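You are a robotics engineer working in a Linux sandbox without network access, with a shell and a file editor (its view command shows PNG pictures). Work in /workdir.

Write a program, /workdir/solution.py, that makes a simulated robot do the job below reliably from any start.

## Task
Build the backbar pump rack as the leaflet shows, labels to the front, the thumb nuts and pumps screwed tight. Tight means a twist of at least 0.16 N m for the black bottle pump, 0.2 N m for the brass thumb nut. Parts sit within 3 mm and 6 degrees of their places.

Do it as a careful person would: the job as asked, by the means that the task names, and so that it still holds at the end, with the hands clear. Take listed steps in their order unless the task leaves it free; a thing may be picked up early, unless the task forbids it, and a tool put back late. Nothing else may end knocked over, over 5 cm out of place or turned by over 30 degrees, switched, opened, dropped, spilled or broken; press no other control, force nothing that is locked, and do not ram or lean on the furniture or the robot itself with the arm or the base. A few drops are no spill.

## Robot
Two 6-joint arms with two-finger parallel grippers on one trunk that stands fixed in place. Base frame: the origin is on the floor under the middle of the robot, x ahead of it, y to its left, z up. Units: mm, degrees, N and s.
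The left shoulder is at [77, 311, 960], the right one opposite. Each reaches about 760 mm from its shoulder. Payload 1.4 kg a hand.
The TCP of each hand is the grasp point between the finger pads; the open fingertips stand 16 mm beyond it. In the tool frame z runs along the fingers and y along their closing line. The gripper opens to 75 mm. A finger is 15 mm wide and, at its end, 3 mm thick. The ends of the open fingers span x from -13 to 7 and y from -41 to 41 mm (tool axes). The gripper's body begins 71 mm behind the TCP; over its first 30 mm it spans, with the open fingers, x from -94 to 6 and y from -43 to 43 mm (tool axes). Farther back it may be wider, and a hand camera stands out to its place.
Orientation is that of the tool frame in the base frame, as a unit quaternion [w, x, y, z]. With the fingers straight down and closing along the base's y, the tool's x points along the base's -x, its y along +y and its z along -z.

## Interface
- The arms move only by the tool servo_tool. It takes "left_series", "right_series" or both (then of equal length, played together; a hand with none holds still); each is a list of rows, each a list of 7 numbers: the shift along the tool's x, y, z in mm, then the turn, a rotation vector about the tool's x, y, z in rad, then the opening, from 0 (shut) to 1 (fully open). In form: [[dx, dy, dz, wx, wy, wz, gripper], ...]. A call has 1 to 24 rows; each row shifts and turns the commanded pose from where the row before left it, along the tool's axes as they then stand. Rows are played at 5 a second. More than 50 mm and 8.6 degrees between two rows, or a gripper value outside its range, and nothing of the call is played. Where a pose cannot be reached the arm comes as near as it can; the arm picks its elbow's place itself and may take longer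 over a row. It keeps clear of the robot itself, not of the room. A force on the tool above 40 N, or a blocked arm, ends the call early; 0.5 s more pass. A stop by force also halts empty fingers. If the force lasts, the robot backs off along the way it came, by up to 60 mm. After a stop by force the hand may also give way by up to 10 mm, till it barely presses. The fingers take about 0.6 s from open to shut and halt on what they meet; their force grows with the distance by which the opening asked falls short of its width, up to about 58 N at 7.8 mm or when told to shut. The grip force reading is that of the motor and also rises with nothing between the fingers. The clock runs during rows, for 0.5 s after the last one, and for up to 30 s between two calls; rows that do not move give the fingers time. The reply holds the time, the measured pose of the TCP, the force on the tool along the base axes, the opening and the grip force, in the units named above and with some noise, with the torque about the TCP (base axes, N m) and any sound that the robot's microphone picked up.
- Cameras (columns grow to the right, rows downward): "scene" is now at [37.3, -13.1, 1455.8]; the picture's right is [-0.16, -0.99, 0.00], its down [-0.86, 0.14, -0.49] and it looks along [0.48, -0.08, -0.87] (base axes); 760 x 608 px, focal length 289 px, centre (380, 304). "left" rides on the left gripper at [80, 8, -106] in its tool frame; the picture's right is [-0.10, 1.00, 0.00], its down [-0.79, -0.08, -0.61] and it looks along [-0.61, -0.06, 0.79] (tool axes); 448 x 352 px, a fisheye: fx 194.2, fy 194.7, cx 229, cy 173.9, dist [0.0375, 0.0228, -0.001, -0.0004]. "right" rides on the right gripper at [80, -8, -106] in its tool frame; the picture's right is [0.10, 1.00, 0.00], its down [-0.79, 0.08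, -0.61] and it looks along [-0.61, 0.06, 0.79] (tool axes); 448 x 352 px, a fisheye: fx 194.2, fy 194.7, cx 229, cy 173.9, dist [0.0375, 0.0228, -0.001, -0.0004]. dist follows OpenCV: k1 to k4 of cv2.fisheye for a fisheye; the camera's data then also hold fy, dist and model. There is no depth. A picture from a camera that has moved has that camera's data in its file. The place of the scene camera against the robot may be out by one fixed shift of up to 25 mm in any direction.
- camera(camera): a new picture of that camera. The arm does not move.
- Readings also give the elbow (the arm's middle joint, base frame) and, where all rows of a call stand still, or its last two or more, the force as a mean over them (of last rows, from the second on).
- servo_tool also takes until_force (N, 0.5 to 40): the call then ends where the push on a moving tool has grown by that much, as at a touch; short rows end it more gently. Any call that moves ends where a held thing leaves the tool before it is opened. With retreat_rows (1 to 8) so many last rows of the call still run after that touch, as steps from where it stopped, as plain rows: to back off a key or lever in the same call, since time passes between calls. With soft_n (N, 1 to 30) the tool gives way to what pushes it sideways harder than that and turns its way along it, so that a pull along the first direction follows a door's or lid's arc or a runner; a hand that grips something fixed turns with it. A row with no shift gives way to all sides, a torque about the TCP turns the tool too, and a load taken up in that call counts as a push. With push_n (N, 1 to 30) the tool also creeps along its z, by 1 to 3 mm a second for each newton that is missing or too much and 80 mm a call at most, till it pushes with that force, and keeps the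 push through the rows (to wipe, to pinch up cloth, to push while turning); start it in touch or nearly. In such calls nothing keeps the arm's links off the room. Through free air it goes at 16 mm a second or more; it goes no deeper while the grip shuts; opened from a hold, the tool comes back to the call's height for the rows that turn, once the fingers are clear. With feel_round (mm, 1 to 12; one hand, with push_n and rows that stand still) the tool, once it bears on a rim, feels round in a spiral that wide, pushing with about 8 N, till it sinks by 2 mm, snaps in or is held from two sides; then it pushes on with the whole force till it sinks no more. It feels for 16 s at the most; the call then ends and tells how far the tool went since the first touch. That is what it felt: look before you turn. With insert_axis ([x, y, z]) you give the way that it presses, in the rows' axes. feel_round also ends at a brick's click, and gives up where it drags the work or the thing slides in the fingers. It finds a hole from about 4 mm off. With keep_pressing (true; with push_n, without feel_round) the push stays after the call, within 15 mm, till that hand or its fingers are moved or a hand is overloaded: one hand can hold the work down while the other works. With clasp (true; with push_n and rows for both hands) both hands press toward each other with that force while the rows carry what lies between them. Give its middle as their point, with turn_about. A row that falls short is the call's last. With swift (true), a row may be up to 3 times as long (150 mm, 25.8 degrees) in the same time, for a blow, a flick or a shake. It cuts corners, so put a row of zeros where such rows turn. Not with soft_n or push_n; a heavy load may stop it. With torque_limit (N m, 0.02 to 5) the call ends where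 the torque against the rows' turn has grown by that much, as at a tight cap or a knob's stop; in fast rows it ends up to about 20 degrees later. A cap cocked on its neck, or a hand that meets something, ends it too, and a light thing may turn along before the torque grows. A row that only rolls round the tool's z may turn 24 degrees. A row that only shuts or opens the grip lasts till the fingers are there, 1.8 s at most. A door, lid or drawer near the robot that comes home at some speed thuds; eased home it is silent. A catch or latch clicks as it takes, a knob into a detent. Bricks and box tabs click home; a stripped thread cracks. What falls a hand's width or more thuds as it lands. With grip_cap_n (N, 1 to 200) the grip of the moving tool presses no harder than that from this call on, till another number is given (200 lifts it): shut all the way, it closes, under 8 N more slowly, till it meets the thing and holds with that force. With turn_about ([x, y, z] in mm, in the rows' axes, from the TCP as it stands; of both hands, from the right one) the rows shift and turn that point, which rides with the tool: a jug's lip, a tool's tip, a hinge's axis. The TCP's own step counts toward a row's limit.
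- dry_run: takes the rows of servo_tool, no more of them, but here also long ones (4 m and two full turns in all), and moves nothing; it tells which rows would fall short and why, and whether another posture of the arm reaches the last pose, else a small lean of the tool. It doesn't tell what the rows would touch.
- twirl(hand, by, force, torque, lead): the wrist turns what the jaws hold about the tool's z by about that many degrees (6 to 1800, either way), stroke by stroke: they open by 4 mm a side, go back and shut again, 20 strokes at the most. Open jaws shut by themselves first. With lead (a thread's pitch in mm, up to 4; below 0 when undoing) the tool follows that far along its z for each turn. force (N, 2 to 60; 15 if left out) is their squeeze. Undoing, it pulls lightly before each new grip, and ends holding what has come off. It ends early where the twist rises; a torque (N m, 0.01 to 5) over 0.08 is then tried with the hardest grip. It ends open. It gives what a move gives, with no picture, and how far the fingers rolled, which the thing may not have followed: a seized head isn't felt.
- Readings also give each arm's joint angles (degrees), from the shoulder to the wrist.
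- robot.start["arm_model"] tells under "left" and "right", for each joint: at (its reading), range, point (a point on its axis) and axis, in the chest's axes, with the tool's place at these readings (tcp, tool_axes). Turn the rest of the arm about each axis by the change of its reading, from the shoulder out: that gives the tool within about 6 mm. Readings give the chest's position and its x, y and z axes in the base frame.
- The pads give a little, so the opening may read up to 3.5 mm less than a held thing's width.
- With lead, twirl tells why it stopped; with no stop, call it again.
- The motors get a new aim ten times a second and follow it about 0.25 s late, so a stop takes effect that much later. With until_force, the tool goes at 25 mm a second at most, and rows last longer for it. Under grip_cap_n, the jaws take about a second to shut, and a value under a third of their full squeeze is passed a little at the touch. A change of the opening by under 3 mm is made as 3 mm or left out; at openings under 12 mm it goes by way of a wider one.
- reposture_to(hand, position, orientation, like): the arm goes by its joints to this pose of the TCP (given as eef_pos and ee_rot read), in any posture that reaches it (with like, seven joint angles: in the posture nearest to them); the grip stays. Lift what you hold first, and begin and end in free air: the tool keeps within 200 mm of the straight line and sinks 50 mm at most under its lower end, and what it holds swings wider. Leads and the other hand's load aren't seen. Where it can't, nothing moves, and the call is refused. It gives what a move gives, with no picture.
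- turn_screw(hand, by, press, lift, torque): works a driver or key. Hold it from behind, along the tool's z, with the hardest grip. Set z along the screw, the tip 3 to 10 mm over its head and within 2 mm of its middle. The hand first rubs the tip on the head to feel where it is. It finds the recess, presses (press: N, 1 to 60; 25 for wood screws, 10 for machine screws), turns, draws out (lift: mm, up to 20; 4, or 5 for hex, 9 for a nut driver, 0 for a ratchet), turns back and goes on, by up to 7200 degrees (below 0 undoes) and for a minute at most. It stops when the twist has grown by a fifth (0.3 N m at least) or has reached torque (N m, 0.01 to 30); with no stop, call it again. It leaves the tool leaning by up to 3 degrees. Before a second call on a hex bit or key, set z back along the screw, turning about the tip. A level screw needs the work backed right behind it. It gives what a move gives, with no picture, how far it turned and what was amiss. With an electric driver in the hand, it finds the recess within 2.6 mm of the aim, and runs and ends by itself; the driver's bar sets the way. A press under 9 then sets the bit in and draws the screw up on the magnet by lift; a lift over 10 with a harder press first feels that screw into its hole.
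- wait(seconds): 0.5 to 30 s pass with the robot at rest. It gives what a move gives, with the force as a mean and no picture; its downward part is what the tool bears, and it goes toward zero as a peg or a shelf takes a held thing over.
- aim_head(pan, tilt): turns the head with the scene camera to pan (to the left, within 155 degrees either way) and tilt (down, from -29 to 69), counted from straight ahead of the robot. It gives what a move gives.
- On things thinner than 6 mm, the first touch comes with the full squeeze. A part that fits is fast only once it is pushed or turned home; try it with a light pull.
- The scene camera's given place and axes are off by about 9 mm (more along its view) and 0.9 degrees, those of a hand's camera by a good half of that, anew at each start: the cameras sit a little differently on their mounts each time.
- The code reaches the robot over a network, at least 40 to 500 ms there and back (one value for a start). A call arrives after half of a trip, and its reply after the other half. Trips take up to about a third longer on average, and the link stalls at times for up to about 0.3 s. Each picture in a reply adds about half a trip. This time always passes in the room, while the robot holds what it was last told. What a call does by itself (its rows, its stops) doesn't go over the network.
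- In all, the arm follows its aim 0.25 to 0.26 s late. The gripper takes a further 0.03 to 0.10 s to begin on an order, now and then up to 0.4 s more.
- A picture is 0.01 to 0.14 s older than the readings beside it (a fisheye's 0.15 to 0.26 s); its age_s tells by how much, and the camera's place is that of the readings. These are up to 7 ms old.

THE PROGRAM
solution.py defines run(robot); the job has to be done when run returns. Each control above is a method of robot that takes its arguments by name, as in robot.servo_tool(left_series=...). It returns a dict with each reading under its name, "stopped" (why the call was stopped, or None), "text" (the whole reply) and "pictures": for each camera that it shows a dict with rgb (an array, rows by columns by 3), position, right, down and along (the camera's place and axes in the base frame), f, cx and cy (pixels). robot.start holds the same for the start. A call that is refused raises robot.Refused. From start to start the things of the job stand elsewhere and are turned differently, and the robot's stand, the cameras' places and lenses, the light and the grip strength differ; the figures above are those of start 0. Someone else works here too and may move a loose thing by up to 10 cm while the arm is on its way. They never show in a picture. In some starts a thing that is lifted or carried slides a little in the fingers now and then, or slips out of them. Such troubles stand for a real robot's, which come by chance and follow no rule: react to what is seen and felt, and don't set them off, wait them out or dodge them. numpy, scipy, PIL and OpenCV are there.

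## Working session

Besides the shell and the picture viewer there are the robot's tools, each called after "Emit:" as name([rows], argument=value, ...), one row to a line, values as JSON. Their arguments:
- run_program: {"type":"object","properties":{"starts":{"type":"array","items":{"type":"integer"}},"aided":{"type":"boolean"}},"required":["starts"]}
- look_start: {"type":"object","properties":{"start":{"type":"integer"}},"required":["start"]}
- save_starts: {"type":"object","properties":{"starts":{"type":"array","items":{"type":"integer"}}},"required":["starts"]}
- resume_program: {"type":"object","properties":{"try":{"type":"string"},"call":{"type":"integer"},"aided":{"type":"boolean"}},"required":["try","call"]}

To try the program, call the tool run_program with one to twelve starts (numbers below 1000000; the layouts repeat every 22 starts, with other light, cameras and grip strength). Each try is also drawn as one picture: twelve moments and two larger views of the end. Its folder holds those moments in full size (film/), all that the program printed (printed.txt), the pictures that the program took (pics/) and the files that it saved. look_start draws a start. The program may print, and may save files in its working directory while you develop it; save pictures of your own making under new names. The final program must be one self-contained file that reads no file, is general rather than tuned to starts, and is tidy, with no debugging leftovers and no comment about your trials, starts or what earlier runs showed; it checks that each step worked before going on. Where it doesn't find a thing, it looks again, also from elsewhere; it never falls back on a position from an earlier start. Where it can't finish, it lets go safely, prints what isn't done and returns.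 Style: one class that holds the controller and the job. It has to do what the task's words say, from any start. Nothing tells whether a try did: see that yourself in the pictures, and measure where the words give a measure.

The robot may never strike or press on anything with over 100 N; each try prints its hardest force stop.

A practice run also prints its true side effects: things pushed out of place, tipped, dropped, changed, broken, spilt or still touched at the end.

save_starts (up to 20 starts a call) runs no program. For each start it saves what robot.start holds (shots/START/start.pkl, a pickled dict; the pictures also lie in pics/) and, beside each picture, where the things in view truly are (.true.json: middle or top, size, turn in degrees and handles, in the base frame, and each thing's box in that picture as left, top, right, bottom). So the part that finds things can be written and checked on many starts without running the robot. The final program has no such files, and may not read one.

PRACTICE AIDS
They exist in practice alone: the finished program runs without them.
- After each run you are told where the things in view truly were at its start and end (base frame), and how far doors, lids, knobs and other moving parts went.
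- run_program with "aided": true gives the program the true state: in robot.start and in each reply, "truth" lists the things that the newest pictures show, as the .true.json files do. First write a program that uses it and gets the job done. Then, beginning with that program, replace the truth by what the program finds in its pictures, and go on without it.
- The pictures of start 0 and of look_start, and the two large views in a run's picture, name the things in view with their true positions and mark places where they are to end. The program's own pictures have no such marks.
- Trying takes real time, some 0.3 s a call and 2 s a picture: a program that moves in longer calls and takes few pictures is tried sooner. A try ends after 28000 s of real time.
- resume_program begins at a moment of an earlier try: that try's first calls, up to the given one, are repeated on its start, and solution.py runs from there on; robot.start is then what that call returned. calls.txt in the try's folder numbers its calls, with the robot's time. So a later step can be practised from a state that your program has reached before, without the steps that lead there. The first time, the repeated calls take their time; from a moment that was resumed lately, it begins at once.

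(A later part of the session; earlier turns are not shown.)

```bash
cd /workdir && ls && wc -l src/*.py
```

```text
__pycache__
build.sh
mk.sh
old
pics
runs
shots
solution.py
src
start0
tools
v
   182 src/10_geometry.py
   157 src/20_camera.py
   241 src/30_shapes.py
   208 src/40_fitting.py
   103 src/45_grips.py
   350 src/50_control.py
   113 src/60_survey.py
   426 src/70_handling.py
   131 src/80_job.py
  1911 total
```

```bash
cd /workdir && cat src/10_geometry.py src/20_camera.py src/30_shapes.py
```

```text
"""Builds the backbar pump rack with two soft arms.

The arms are calibrated from their own cameras, every part is located by fitting
its shape to the pictures, and every step is looked at again before the next.
Lengths are in mm and angles in degrees.
"""
import collections
import contextlib
import copy
import functools
import itertools

import cv2
import numpy as np
from scipy import ndimage, sparse
from scipy.spatial import ConvexHull
from scipy.spatial.transform import Rotation

# ------------------------------------------------------------------ poses

X, Y, Z = np.eye(3)


def unit(v):
    v = np.asarray(v, float)
    return v / (np.linalg.norm(v, axis=-1, keepdims=True) + 1e-12)


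def wrap(angle, period=360):
    return (angle + period / 2) % period - period / 2


def shift(x=0.0, y=0.0, z=0.0):
    x, y, z = np.broadcast_arrays(x, y, z)
    pose = np.tile(np.eye(4), x.shape + (1, 1))
    pose[..., 0, 3], pose[..., 1, 3], pose[..., 2, 3] = x, y, z
    return pose


def turn(axis, angle):
    """Pose turned about the axis 0, 1 or 2; angle may be an array."""
    angle = np.radians(angle)
    pose = np.tile(np.eye(4), np.shape(angle) + (1, 1))
    i, j = (axis + 1) % 3, (axis + 2) % 3
    pose[..., i, i] = pose[..., j, j] = np.cos(angle)
    pose[..., j, i], pose[..., i, j] = np.sin(angle), -np.sin(angle)
    return pose


def flat_pose(x, y, z, yaw=0.0):
    return shift(x, y, z) @ turn(2, yaw)


def inverse(pose):
    return np.linalg.inv(pose)


def apply(pose, points):
    return np.asarray(points, float) @ np.swapaxes(pose[..., :3, :3], -1, -2) + (
        pose[..., None, :3, 3] if np.ndim(points) > 1 else pose[..., :3, 3])


def from_twist(twist):
    pose = shift(*twist[:3])
    pose[:3, :3] = Rotation.from_rotvec(twist[3:], degrees=True).as_matrix()
    return pose


def to_twist(pose):
    return np.r_[pose[:3, 3], Rotation.from_matrix(pose[:3, :3]).as_rotvec(degrees=True)]


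def yaw_of(pose):
    return np.degrees(np.arctan2(pose[1, 0], pose[0, 0]))


def lean_of(pose):
    return np.degrees(np.arccos(np.clip(pose[2, 2], -1, 1)))


def between(start, end, step, swing):
    """Poses along the straight way from start to end, without start."""
    twist = to_twist(inverse(start) @ end)
    count = int(np.ceil(max(np.linalg.norm(twist[:3]) / step, np.linalg.norm(twist[3:]) / swing, 1e-6)))
    return np.array([start @ from_twist(twist * (i + 1) / count) for i in range(count)])


def pointing(azimuth, tilt):
    """Tool with a level closing line, its fingers tilted from straight down toward azimuth."""
    return turn(2, azimuth) @ turn(1, 180 - np.asarray(tilt, float))


# ------------------------------------------------------------------ arms

SIDE = {"left": 1, "right": -1}
JOINT_MIN = np.array([-148.0, -88, 2, -88, 2, -118])
JOINT_MAX = np.array([66.0, 118, 175, 88, 178, 118])  # the first keeps the arm off the robot's chest
UPPER_ARM, FOREARM, WRIST, FLANGE = 264.0, (245.0, 60.0), 74.0, (166.3, -44.0)
FRICTION = np.array([(-0.27, -1.0, -0.75, -0.5, -0.5, -0.4),  # how far a joint trails its command, going back
                     (0.27, 0.78, 0.3, 0.55, 0.5, 0.42)])  # and forth
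SCATTER = np.array([0.08, 0.14, 0.3, 0.17, 0.13, 0.13])  # how far from its aim it comes to rest
RUN_UP = np.array([0.4, 0.9, 0.9, 0.9, 0.9, 0.9])  # the way that it needs to end one move like another
OPEN = 75.0
BACKLASH = np.array([0.13, 0.06, 0.03, 0.03, 0.08, 0.05])
FLEX = np.array([0.0, 0.045, 0.1, 0.4, 0.5, 0.3])  # degrees per N m
ERROR_SPREAD = np.r_[0.8, 0.4, 0.5, 2, 2, 3.5,  # the joints' zeros
                     0.6, 0.6, 0.6, 0.35, 0.35, 0.35,  # the camera's seat
                     7, 4, 4, 0.3, 0.6, 0.1]  # the shoulder's seat


def shoulder(hand):
    return np.array([60.0, 300.0 * SIDE[hand], 960.0])


def links(hand, joints):
    """Frames of the six joints and of the tool."""
    side, q = SIDE[hand], np.moveaxis(np.asarray(joints, float), -1, 0)
    steps = (shift(*shoulder(hand)) @ turn(2, -side * q[0]),
             shift(20) @ turn(1, q[1]),
             shift(z=UPPER_ARM) @ turn(1, q[2] - 90),
             shift(FOREARM[0], 0, FOREARM[1]) @ turn(1, q[3]),
             shift(WRIST) @ turn(2, side * (q[4] - 90)),
             turn(0, -side * q[5]),
             shift(FLANGE[0], 0, FLANGE[1]) @ turn(1, 90))
    return list(itertools.accumulate(steps, np.matmul))


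def forward(hand, joints):
    return links(hand, joints)[-1]


def solve_arm(hand, pose):
    """Joint angles for tool poses, and what is to spare of reach and joint ranges."""
    side, fore = SIDE[hand], np.hypot(*FOREARM)
    wrist = pose[..., :3, 3] - FLANGE[0] * pose[..., :3, 2] + FLANGE[1] * pose[..., :3, 0] - shoulder(hand)
    azimuth = np.degrees(np.arctan2(wrist[..., 1], wrist[..., 0]))
    local = turn(2, -azimuth) @ pose
    pitch = wrap(np.degrees(np.arctan2(-local[..., 2, 2], local[..., 0, 2])) - 90) + 90
    yaw = np.degrees(np.arcsin(np.clip(local[..., 1, 2], -1, 1)))
    out = np.hypot(wrist[..., 0], wrist[..., 1]) - 20 - WRIST * np.cos(np.radians(pitch))
    up = wrist[..., 2] + WRIST * np.sin(np.radians(pitch))
    span = np.hypot(out, up)

    def corner(a, b, c):
        return np.degrees(np.arccos(np.clip((a * a + b * b - c * c) / (2 * a * b), -1, 1)))

    lift = np.degrees(np.arctan2(out, up)) - corner(UPPER_ARM, span, fore)
    elbow = 180 - corner(UPPER_ARM, fore, span) + np.degrees(np.arctan2(FOREARM[1], FOREARM[0]))
    rest = turn(2, -yaw) @ turn(1, -pitch) @ local
    roll = -side * np.degrees(np.arctan2(rest[..., 2, 1], rest[..., 1, 1]))
    joints = np.stack([-side * azimuth, lift, elbow, pitch - lift - elbow + 90, 90 + side * yaw, roll], -1)
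    in_range = np.minimum(joints - JOINT_MIN, JOINT_MAX - joints).min(-1)
    return joints, np.minimum(UPPER_ARM + fore - span, 2 * in_range)


def jacobian(hand, joints, point):
    """Shift of a point that rides with the tool, and the tool's turn, per degree of each joint."""
    side, frames = SIDE[hand], links(hand, joints)
    axes = np.array([f[:3, :3] @ a for f, a in zip(frames, (-side * Z, Y, Y, Y, side * Z, -side * X))])
    arms = point - np.array([f[:3, 3] for f in frames[:6]])
    return np.r_[np.radians(np.cross(axes, arms).T), axes.T]


def best_steps(slope, miss):
    """The steps of those joints that, for all their scatter, should leave least of a miss."""
    options = []
    for chosen in itertools.product((0, 1), repeat=6):
        used = slope * chosen
        steps = np.linalg.solve(used.T @ used + 0.03 * np.eye(6), used.T @ miss)
        options.append((miss @ (miss - used @ steps) + np.sum((0.6 * SCATTER * used) ** 2) + 0.02 * sum(chosen), steps))
    return min(options, key=lambda option: option[0])[1]


def sag(hand, joints):
    """How far the links bend under their own weight, joint by joint."""
    frames = links(hand, joints)
    masses = ((1.15, frames[2][:3, 3], 2), (0.9, frames[3][:3, 3], 3), (0.9, apply(frames[6], [-40, 0, -120]), 6))
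    torque = sum(-9.81e-3 * kg * np.degrees(jacobian(hand, joints, at)[2]) * (np.arange(6) < carried_by)
                 for kg, at, carried_by in masses)
    return FLEX * torque


# ------------------------------------------------------------------ cameras

class View:
    """A picture with its lens and the pose of its camera."""

    def __init__(self, picture, hand=None):
        self.rgb, self.hand = np.ascontiguousarray(picture["rgb"], np.uint8), hand
        self.focal = np.array([picture["f"], picture.get("fy", picture["f"])])
        self.centre = np.array([picture["cx"], picture["cy"]])
        self.fisheye = picture.get("dist")
        left, _, right = np.linalg.svd(np.array([picture["right"], picture["down"], picture["along"]], float).T)
        self.pose = shift(*picture["position"])
        self.pose[:3, :3] = left @ right
        self.joints = self.opening = self.mount = None

    @property
    def blind(self):
        """The solids of the camera's own gripper."""
        if self.mount is None:
            return np.zeros((0, 10, 4))
        return Part("gripper", gripper_shape(round(self.opening)), self.pose @ inverse(self.mount)).planes(1.2)

    def _stretch(self, angle):
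        return 1 + sum(k * angle ** (2 * i + 2) for i, k in enumerate(self.fisheye))

    def lens(self, points):
        """Pixels of points given in the camera's frame."""
        if self.fisheye is None:
            scale = 1 / np.maximum(points[..., 2], 1e-3)
        else:
            radius = np.hypot(points[..., 0], points[..., 1]) + 1e-9
            angle = np.arctan2(radius, points[..., 2])
            scale = angle * self._stretch(np.minimum(angle, 1.6)) / radius
        return points[..., :2] * scale[..., None] * self.focal + self.centre

    def project(self, points):
        return self.lens((np.asarray(points, float) - self.pose[:3, 3]) @ self.pose[:3, :3])

    def bearings(self, pixels):
        """Unit rays through pixels, in the camera's frame."""
        plane = (np.asarray(pixels, float) - self.centre) / self.focal
        radius = np.linalg.norm(plane, axis=-1, keepdims=True) + 1e-9
        angle = np.arctan(radius)
        if self.fisheye is not None:
            for _ in range(10):
                angle = radius / self._stretch(angle)
        return np.concatenate([plane * np.sin(angle) / radius, np.cos(angle)], -1)

    def on_level(self, pixels, height):
        rays = self.bearings(pixels) @ self.pose[:3, :3].T
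        return self.pose[:3, 3] + rays * (height - self.pose[2, 3]) / np.minimum(rays[..., 2:], -1e-3)

    def inside(self, pixels, border=3):
        height, width = self.rgb.shape[:2]
        ok = np.all((pixels >= border) & (pixels <= [width - 1 - border, height - 1 - border]), -1)
        if self.fisheye is not None:
            ok &= np.linalg.norm(pixels - self.centre, axis=-1) < LENS_CIRCLE - border
        return ok

    def open_sight(self, known=()):
        """1 where the picture shows the room, 0 where it shows known parts, the camera's own gripper or nothing."""
        height, width = self.rgb.shape[:2]
        pixels = np.stack(np.meshgrid(np.arange(2, width, 4), np.arange(2, height, 4)), -1).reshape(-1, 2)
        clear = self.inside(pixels) & ~hidden(apply(self.pose, 500 * self.bearings(pixels)), self.pose[:3, 3], self.blind)
        clear = cv2.resize(clear.reshape(height // 4, -1).astype(np.float32), (width, height), interpolation=cv2.INTER_NEAREST)
        for part in known:
            for points in part.shape.wires:
                local = apply(inverse(self.pose) @ part.pose, points)
                if local[:, 2].min() > 0:
                    cv2.fillConvexPoly(clear, cv2.convexHull(np.rint(self.lens(local).clip(-2000, 2000)).astype(np.int32)), 0)
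        return clear


LENS_CIRCLE = 226


def find_features(view, mask):
    sift = cv2.SIFT_create(1200, contrastThreshold=0.015, enable_precise_upscale=True)
    points, codes = sift.detectAndCompute(cv2.cvtColor(view.rgb, cv2.COLOR_RGB2GRAY), mask.astype(np.uint8))
    if codes is None:
        return np.zeros((0, 2)), np.zeros((0, 128), np.float32)
    pixels = np.array([p.pt for p in points])
    first = np.unique(pixels.round(2), axis=0, return_index=True)[1]
    return pixels[first], np.sqrt(codes[first] / codes[first].sum(1, keepdims=True))


def match_features(first, second):
    """Index pairs of features that are each other's clear best."""
    if min(len(first), len(second)) < 2:
        return np.zeros((0, 2), int)
    gap = np.sqrt(np.maximum(2 - 2 * first @ second.T, 0))
    best, two = gap.argmin(1), np.partition(gap, 1, axis=1)
    clear = (two[:, 0] < 0.78 * two[:, 1]) & (gap.argmin(0)[best] == np.arange(len(best)))
    return np.c_[np.flatnonzero(clear), best[clear]]


def landmarks(views, pixels, matches, tolerance):
    """Chains matches into points in space; gives the points and rows of view, point, pixel."""
    first = np.r_[0, np.cumsum([len(p) for p in pixels])]
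    owner = np.repeat(np.arange(len(views)), np.diff(first))
    rays = np.concatenate([v.bearings(p) @ v.pose[:3, :3].T for v, p in zip(views, pixels)])
    eyes = np.array([v.pose[:3, 3] for v in views])[owner]
    a, b = np.concatenate([m + first[[i, j]] for (i, j), m in matches.items()]).T
    meet = np.abs(np.sum(unit(np.cross(eyes[b] - eyes[a], rays[a])) * rays[b], 1)) < tolerance
    graph = sparse.coo_matrix((np.ones(meet.sum()), (a[meet], b[meet])), (len(rays),) * 2)
    count, chain = sparse.csgraph.connected_components(graph, directed=False)
    across = np.eye(3) - rays[:, :, None] * rays[:, None]
    normal, pull = np.tile(1e-9 * np.eye(3), (count, 1, 1)), np.zeros((count, 3, 1))
    np.add.at(normal, chain, across)
    np.add.at(pull, chain, across @ eyes[:, :, None])
    points = np.linalg.solve(normal, pull)[..., 0]
    depth = np.sum((points[chain] - eyes) * rays, 1)
    miss = np.linalg.norm(np.cross(points[chain] - eyes, rays), axis=1)
    size = np.bincount(chain)
    good = size >= 3
    good &= np.bincount(np.unique(np.c_[chain, owner], axis=0)[:, 0]) == size
    good[chain[(depth < 60) | (depth > 8000) | (miss > 1.2 * tolerance * depth)]] = False
    used = good[chain]
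    return points[good], owner[used], (np.cumsum(good) - 1)[chain[used]], np.concatenate(pixels)[used]


def reduce_bundle(views, points, seen_in, seen_point, seen_at):
    """Normal equations for steps of the cameras, and a function that lets the points follow them."""
    poses = np.array([v.pose for v in views])[seen_in]
    local = np.einsum("nji,nj->ni", poses[:, :3, :3], points[seen_point] - poses[:, :3, 3])
    nudged = local[:, None] + np.r_[np.zeros((1, 3)), 0.01 * np.eye(3)]
    pixels = np.zeros((len(local), 4, 2))
    for i, view in enumerate(views):
        pixels[seen_in == i] = view.lens(nudged[seen_in == i])
    miss = seen_at - pixels[:, 0]
    error = np.linalg.norm(miss, axis=1)
    weight = 1 / (0.35 * np.hypot(1, error / max(0.4, 2 * np.median(error))))
    slope = (pixels[:, 1:] - pixels[:, :1]).transpose(0, 2, 1) / 0.01 * weight[:, None, None]
    miss = (miss * weight[:, None]).ravel()

    def blocks(values, column, columns):
        size = (2 * len(values), values.shape[2] * columns)
        return sparse.bsr_matrix((values, column, np.arange(len(values) + 1)), size).tocsr()

    by_camera = blocks(np.concatenate([-slope, np.radians(np.cross(slope, local[:, None]))], 2), seen_in, len(views))
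    slope = slope @ poses[:, :3, :3].transpose(0, 2, 1)
    by_point = blocks(slope, seen_point, len(points))
    own = np.zeros((len(points), 3, 3))
    np.add.at(own, seen_point, slope.transpose(0, 2, 1) @ slope)
    own += 1e-5 * np.trace(own, axis1=1, axis2=2)[:, None, None] * np.eye(3)
    own = sparse.bsr_matrix((np.linalg.inv(own), np.arange(len(points)), np.arange(len(points) + 1))).tocsr()
    mixed, pull = by_camera.T @ by_point, by_point.T @ miss

    def follow(step):
        move = (own @ (pull - mixed.T @ step)).reshape(-1, 3)
        limit = 0.4 * np.linalg.norm(points - poses[:, :3, 3].mean(0), axis=1, keepdims=True)
        return points + move * np.minimum(1, limit / (np.linalg.norm(move, axis=1, keepdims=True) + 1e-9))

    normal = (by_camera.T @ by_camera - mixed @ own @ mixed.T).toarray()
    return normal, by_camera.T @ miss - mixed @ (own @ pull), follow, np.median(error)


# ------------------------------------------------------------------ shapes

PRINTED = -1e-6  # in place of a radius: the edge of something printed on its first face


class Shape:
    """Convex solids for hiding and bumping, and samples along the edges for fitting.

    A sample is a point, its edge's direction, the two faces that meet there and the edge's radius.
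    """

    def __init__(self, colour=None):
        self.colour, self.samples, self.wires = colour, np.zeros((0, 13)), []
        self.solids, self.bounds, self.skin = np.zeros((0, 10, 4)), np.zeros((0, 2, 3)), np.zeros((0, 3))

    @staticmethod
    def count(length):
        return int(np.ceil(1.3 * np.sqrt(length)))

    def solid(self, corners):
        corners = np.array(corners, float)
        planes = np.unique(ConvexHull(corners).equations.round(4) * [1, 1, 1, -1] + 0.0, axis=0)
        self.solids = np.r_[self.solids, np.resize(planes, (1, 10, 4))]
        self.bounds = np.r_[self.bounds, [[corners.min(0), corners.max(0)]]]
        touches = np.abs(corners @ planes[:, :3].T - planes[:, 3]) < 0.1
        lines = [np.linspace(corners[a], corners[b], 2 + int(np.linalg.norm(corners[a] - corners[b]) / 8))[1:-1]
                 for a, b in np.argwhere(np.triu(touches.astype(int) @ touches.T, 1) >= 2)]
        self.wires.append(np.concatenate([corners] + lines))
        self.skin = np.concatenate(self.wires)
        return self

    def block(self, *spans):
        return self.solid(list(itertools.product(*spans)))

    def prism(self, x, y, zs, radius):
        ring = apply(turn(2, np.arange(8) * 45.0 + 22.5), 1.04 * radius * X)
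        return self.solid(np.r_[ring + [x, y, zs[0]], ring + [x, y, zs[1]]])

    def edge(self, points, direction, face, other, radius=0.0):
        columns = np.broadcast_arrays(points, direction, face, other)
        self.samples = np.r_[self.samples, np.c_[np.hstack(columns), np.full(len(points), radius)]]
        return self

    def line(self, start, end, face, other, radius=0.0):
        start, end = np.asarray(start, float), np.asarray(end, float)
        count = self.count(np.linalg.norm(end - start))
        points = start + (np.arange(count)[:, None] + 0.5) / count * (end - start)
        return self.edge(points, unit(end - start), face, other, radius)

    def outline(self, *spans, radius=0.0, corner=0.0, sense=1, axes=(0, 1, 2), ends=(0, 1)):
        """Edges of a box; radius rounds them all, corner the upright ones; sense -1 makes it a recess."""
        spans = np.array(spans, float)
        for axis in axes:
            i, j = (axis + 1) % 3, (axis + 2) % 3
            rounding, short = (max(radius, corner), radius) if axis == 2 else (radius, max(radius, corner))
            for a, b in itertools.product((0, 1), repeat=2):
                if axis == 2 or (a if i == 2 else b) in ends:
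                    faces = np.eye(3)[[i, j]] * [[2 * a - 1], [2 * b - 1]]
                    middle = spans[[i, j], [a, b]] @ np.abs(faces) - rounding * faces.sum(0)
                    start, end = middle + np.outer(spans[axis] + [short, -short], np.eye(3)[axis])
                    self.line(start, end, *(faces * [sense, sense, 1]), rounding)
        return self

    def box(self, *spans, **rounding):
        return self.block(*spans).outline(*spans, **rounding)

    def recess(self, xs, ys, top):
        return self.outline(xs, ys, (top, top), sense=-1, axes=(0, 1), ends=(1,))

    def rim(self, x, y, z, radius, face=1, sense=1):
        out = apply(turn(2, np.linspace(0, 360, 2 * self.count(6 * radius), endpoint=False)), X)
        return self.edge([x, y, z] + radius * out, np.cross(Z, out), face * Z, sense * out)

    def rod(self, x, y, zs, radius, rims=(0, 1)):
        for way in (1, -1):
            self.line(*[[x, y, z] for z in zs[::way]], 0 * Z, 0 * Z, radius)
        for end in rims:
            self.rim(x, y, zs[end], radius, 2 * end - 1)
        return self.prism(x, y, zs, radius)


class Part:
    """A thing with a shape and a pose."""

    def __init__(self, name, shape, pose):
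        self.name, self.shape, self.pose = name, shape, pose

    def planes(self, grown=0.0):
        planes = self.shape.solids.copy()
        planes[..., :3] = planes[..., :3] @ self.pose[:3, :3].T
        planes[..., 3] += planes[..., :3] @ self.pose[:3, 3] + grown
        return planes


def about(middle, size):
    return middle - size / 2, middle + size / 2


# The parts' frames lie under their middles, with the axes of the rack when they are in place:
# x to the back, y to the left, z up.
COLOURS = ("purple", "orange", "green")
PITCH, POST_Y = 72.0, 123.0
POCKET_X, PAN_X, SLOT_X = 42.3, -23.0, -66.3
BASE_TOP, BLOCK_TOP, RAIL_TOP, POST_TOP, STUD_TOP = 6.9, 28.2, 18.8, 108.1, 122.0
NECK_TOP, PLATE, TUBE, COLLAR_SEAT = 122.6, 4.6, 96.0, 109.4
STAND_TOP, STAND_PITCH, REST_TOP, HOLDER_FLOOR = 103.0, 75.0, 14.0, 5.0
LEAFLET_LEAN, TABLE_SKIN = 30.0, 4.2


def rack_shape():
    shape = Shape("grey").box((-75, 75), (-135, 135), (0, BASE_TOP))
    shape.box(about(POCKET_X, 60.4), about(0, 208.2), (BASE_TOP, BLOCK_TOP))
    shape.box(about(SLOT_X + 0.2, 16.2), about(0, 207.8), (BASE_TOP, RAIL_TOP))
    for y in (-PITCH, 0, PITCH):
        shape.recess(about(POCKET_X, 49.5), about(y, 49.5), BLOCK_TOP)
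        shape.recess(about(SLOT_X, 6.4), about(y, 51.3), RAIL_TOP)
    for side in (-1, 1):
        shape.rod(POCKET_X, side * POST_Y, (BASE_TOP, POST_TOP), 7, rims=(1,))
        shape.rod(POCKET_X, side * POST_Y, (POST_TOP, STUD_TOP), 2.3, rims=(1,))
        for x, y in ((28.6, 85), (-28.6, 85), (0, 104.1)):
            shape.prism(PAN_X + x, side * y, (BASE_TOP, 15.7), 2.5)
    return shape


def bottle_shape(colour):
    shape = Shape(colour).box(about(0, 46.4), about(0, 46.4), (0, 96.9), radius=3.5)
    for side in (-1, 1):
        corners = [(side * 23.4, y, z) for y, z in ((-18, 33.5), (18, 33.5), (18, 83.8), (-18, 83.8))]
        for start, end, inward in zip(corners, corners[1:] + corners[:1], (Z, -Y, -Z, Y)):
            shape.line(start, end, side * X, inward, PRINTED)
    return shape.rod(0, 0, (99.3, NECK_TOP), 11.3, rims=(1,)).rim(0, 0, NECK_TOP, 9.6, sense=-1)


def keeper_shape():
    shape = Shape("grey").box(about(0, 40), about(0, 270), (0, PLATE))
    for y, radius in ((-POST_Y, 3.4), (-PITCH, 13.2), (0, 13.2), (PITCH, 13.2), (POST_Y, 3.4)):
        shape.rim(0, y, PLATE, radius, sense=-1)
    return shape


def pump_shape():
    shape = Shape("black").rod(0, 0, (0, 17.8), 16).rod(0, 0, (19.5, 24.2), 9, rims=(1,))
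    shape.rod(0, 0, (24.2, 33.4), 4.5, rims=()).rod(0, 0, (33.4, 42), 11.3)
    return shape.box((-27.7, -11), about(0, 7.6), (35.3, 41.6), radius=1).prism(0, 0, (-TUBE, 0), 2)


def pan_shape():
    shape = Shape("black").outline(about(0, 48.6), about(0, 199), (0, 15.6), radius=1, corner=3)
    for side in (-1, 1):
        shape.block(about(side * 23, 2.6), about(0, 199), (0, 15.6))
        shape.block(about(0, 48.6), about(side * 98.2, 2.6), (0, 15.6))
    return shape.block(about(0, 46), about(0, 196), (0, 2))


def grate_shape():
    shape = Shape("grey").outline(about(0, 39.8), about(0, 187.6), (10.1, 10.1), axes=(0, 1), ends=(1,))
    return shape.block(about(0, 39.8), about(0, 187.6), (0, 10.1)).rod(0, 0, (10.1, 24.7), 6.2)


def stand_shape():
    shape = Shape("wood").box(about(0, 226), about(0, 46), (STAND_TOP - 5, STAND_TOP))
    for side in (-1, 1):
        shape.block(about(side * 110, 6), about(0, 46), (0, STAND_TOP - 5))
    return shape


def leaflet_shape():
    shape, tip = Shape("white").outline((0, 0), about(0, 421), (3, 306), axes=(1, 2)), turn(1, LEAFLET_LEAN)
    shape.samples[:, :12] = (shape.samples[:, :12].reshape(-1, 3) @ tip[:3, :3].T).reshape(-1, 12)
    return shape.solid([(x, y, z) for x, z in ((0, 0), (153, 265), (160, 265), (160, 0)) for y in (-210, 210)])


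SHAPES = {"rack": rack_shape(), "keeper": keeper_shape(), "pump": pump_shape(), "pan": pan_shape(),
          "grate": grate_shape(), "stand": stand_shape(), "leaflet": leaflet_shape(),
          "nut": Shape("brass").rod(0, 0, (5, 13), 12.9).rod(0, 0, (0, 5), 7, rims=(0,)).rim(0, 0, 13, 3.05, sense=-1),
          "holder": Shape("wood").box(about(0, 32), about(0, 224), (0, 16)),
          "deck": Shape().block((-95, 153), about(0, 886), (825, 862)),
          "rest": Shape("wood").block((-23, 23), (-107, -93), (0, REST_TOP)).block((-23, 23), (93, 107), (0, REST_TOP)),
          **{f"{colour} bottle": bottle_shape(colour) for colour in COLOURS},
          **{f"{colour} tag": Shape(colour).box(about(0, 4.6), about(0, 49.6), (0, 36)) for colour in COLOURS}}
TABLE = Part("table", Shape().block((-260, 380), about(0, 900), (-40, TABLE_SKIN)), np.eye(4))


@functools.lru_cache(maxsize=200)
def gripper_shape(opening, margin=0.0):
    """Fingers, body, wrist and camera in the tool's frame; all but the fingers are grown by margin."""
    shape = Shape("black")
    sections = ((16, -4, 7, 2.5), (-12, -26, 7.5, 7), (-68, -78, 8, 29))  # z, least and most x, thickness
    for side in (-1, 1):
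        for pair in (sections[:2], sections[1:]):
            shape.solid([(x, side * (opening / 2 + y), z) for z, *xs, thick in pair for x in xs for y in (0, thick)])
    grown = np.array([-margin, margin])
    shape.block(*(np.array([(-94, 6), (-46, 46), (-100, -65)]) + grown))
    shape.block(*(np.array([(-75, -13), (-31, 31), (-220, -100)]) + grown))
    if margin:
        shape.block(*(np.array([(-13, 78), (-14, 14), (-130, -116)]) + grown))
        cube = list(itertools.product(*(np.array([(-12, 12), (-20, 20), (-12, 12)]) + grown)))
        shape.solid(apply(shift(87, 0, -116) @ turn(1, -37.6), cube))
    return shape


def finger_outline():
    """The silhouette of the open fingers and the wrist, as the hand's own camera sees it."""
    shape = Shape("black")
    outer = np.array([(7.15, 39.6, 14), (7.35, 44.2, -12.75), (8, 58.8, -49.7)])
    inner = np.array([(-4.85, 37.1, 13), (-16.5, 37.3, 0.95), (-51.6, 39.35, -40)])
    for side in (-1, 1):
        for corners, facing in ((outer, side), (inner, -side)):
            for start, end in zip(corners, corners[1:]):
                shape.line(start * [1, side, 1], end * [1, side, 1], X, facing * Y)
        shape.line((7.15, side * 37.5, 13.8), (7.15, side * 38.5, 13.8), X, Z)
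        shape.line(*[(-43.1, 0, z) for z in (-95, -125)[::side]], 0 * Z, 0 * Z, 28.2)
    return shape


def depth_in(points, planes):
    """The least distance of points from solids; it is negative inside one."""
    if not len(points) or not len(planes):
        return np.inf
    flat = planes.transpose(1, 0, 2).reshape(-1, 4).astype(np.float32)
    return float((flat[:, :3] @ points.T.astype(np.float32) - flat[:, 3:]).reshape(10, -1).max(0).min())


def clearance(moving, poses, obstacles, enough=25.0, floor=True):
    """For each pose of the tool, the gap between parts that ride with it and the table or the obstacles."""
    skin = np.concatenate([apply(p.pose, p.shape.skin) for p in moving])
    planes = np.concatenate([p.planes() for p in moving])
    others = np.concatenate([apply(p.pose, p.shape.skin) for p in obstacles])
    solids = np.concatenate([p.planes() for p in obstacles])
    middle = np.concatenate([apply(p.pose, p.shape.bounds.mean(1)) for p in obstacles])
    half = np.concatenate([np.ptp(p.shape.bounds, axis=1) / 2 @ np.abs(p.pose[:3, :3]).T for p in obstacles]) + enough
    low, high, gaps = skin.min(0) - enough, skin.max(0) + enough, []
    for pose in poses:
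        points, local = apply(pose, skin), apply(inverse(pose), others)
        near = np.all((middle + half > points.min(0)) & (middle - half < points.max(0)), 1)
        top = (middle + half)[near, 2].max(initial=0)
        gaps.append(min(enough, points[:, 2].min() if floor else enough, depth_in(points[points[:, 2] < top], solids[near]),
                        depth_in(local[np.all((local > low) & (local < high), 1)], planes)))
    return np.array(gaps)
```

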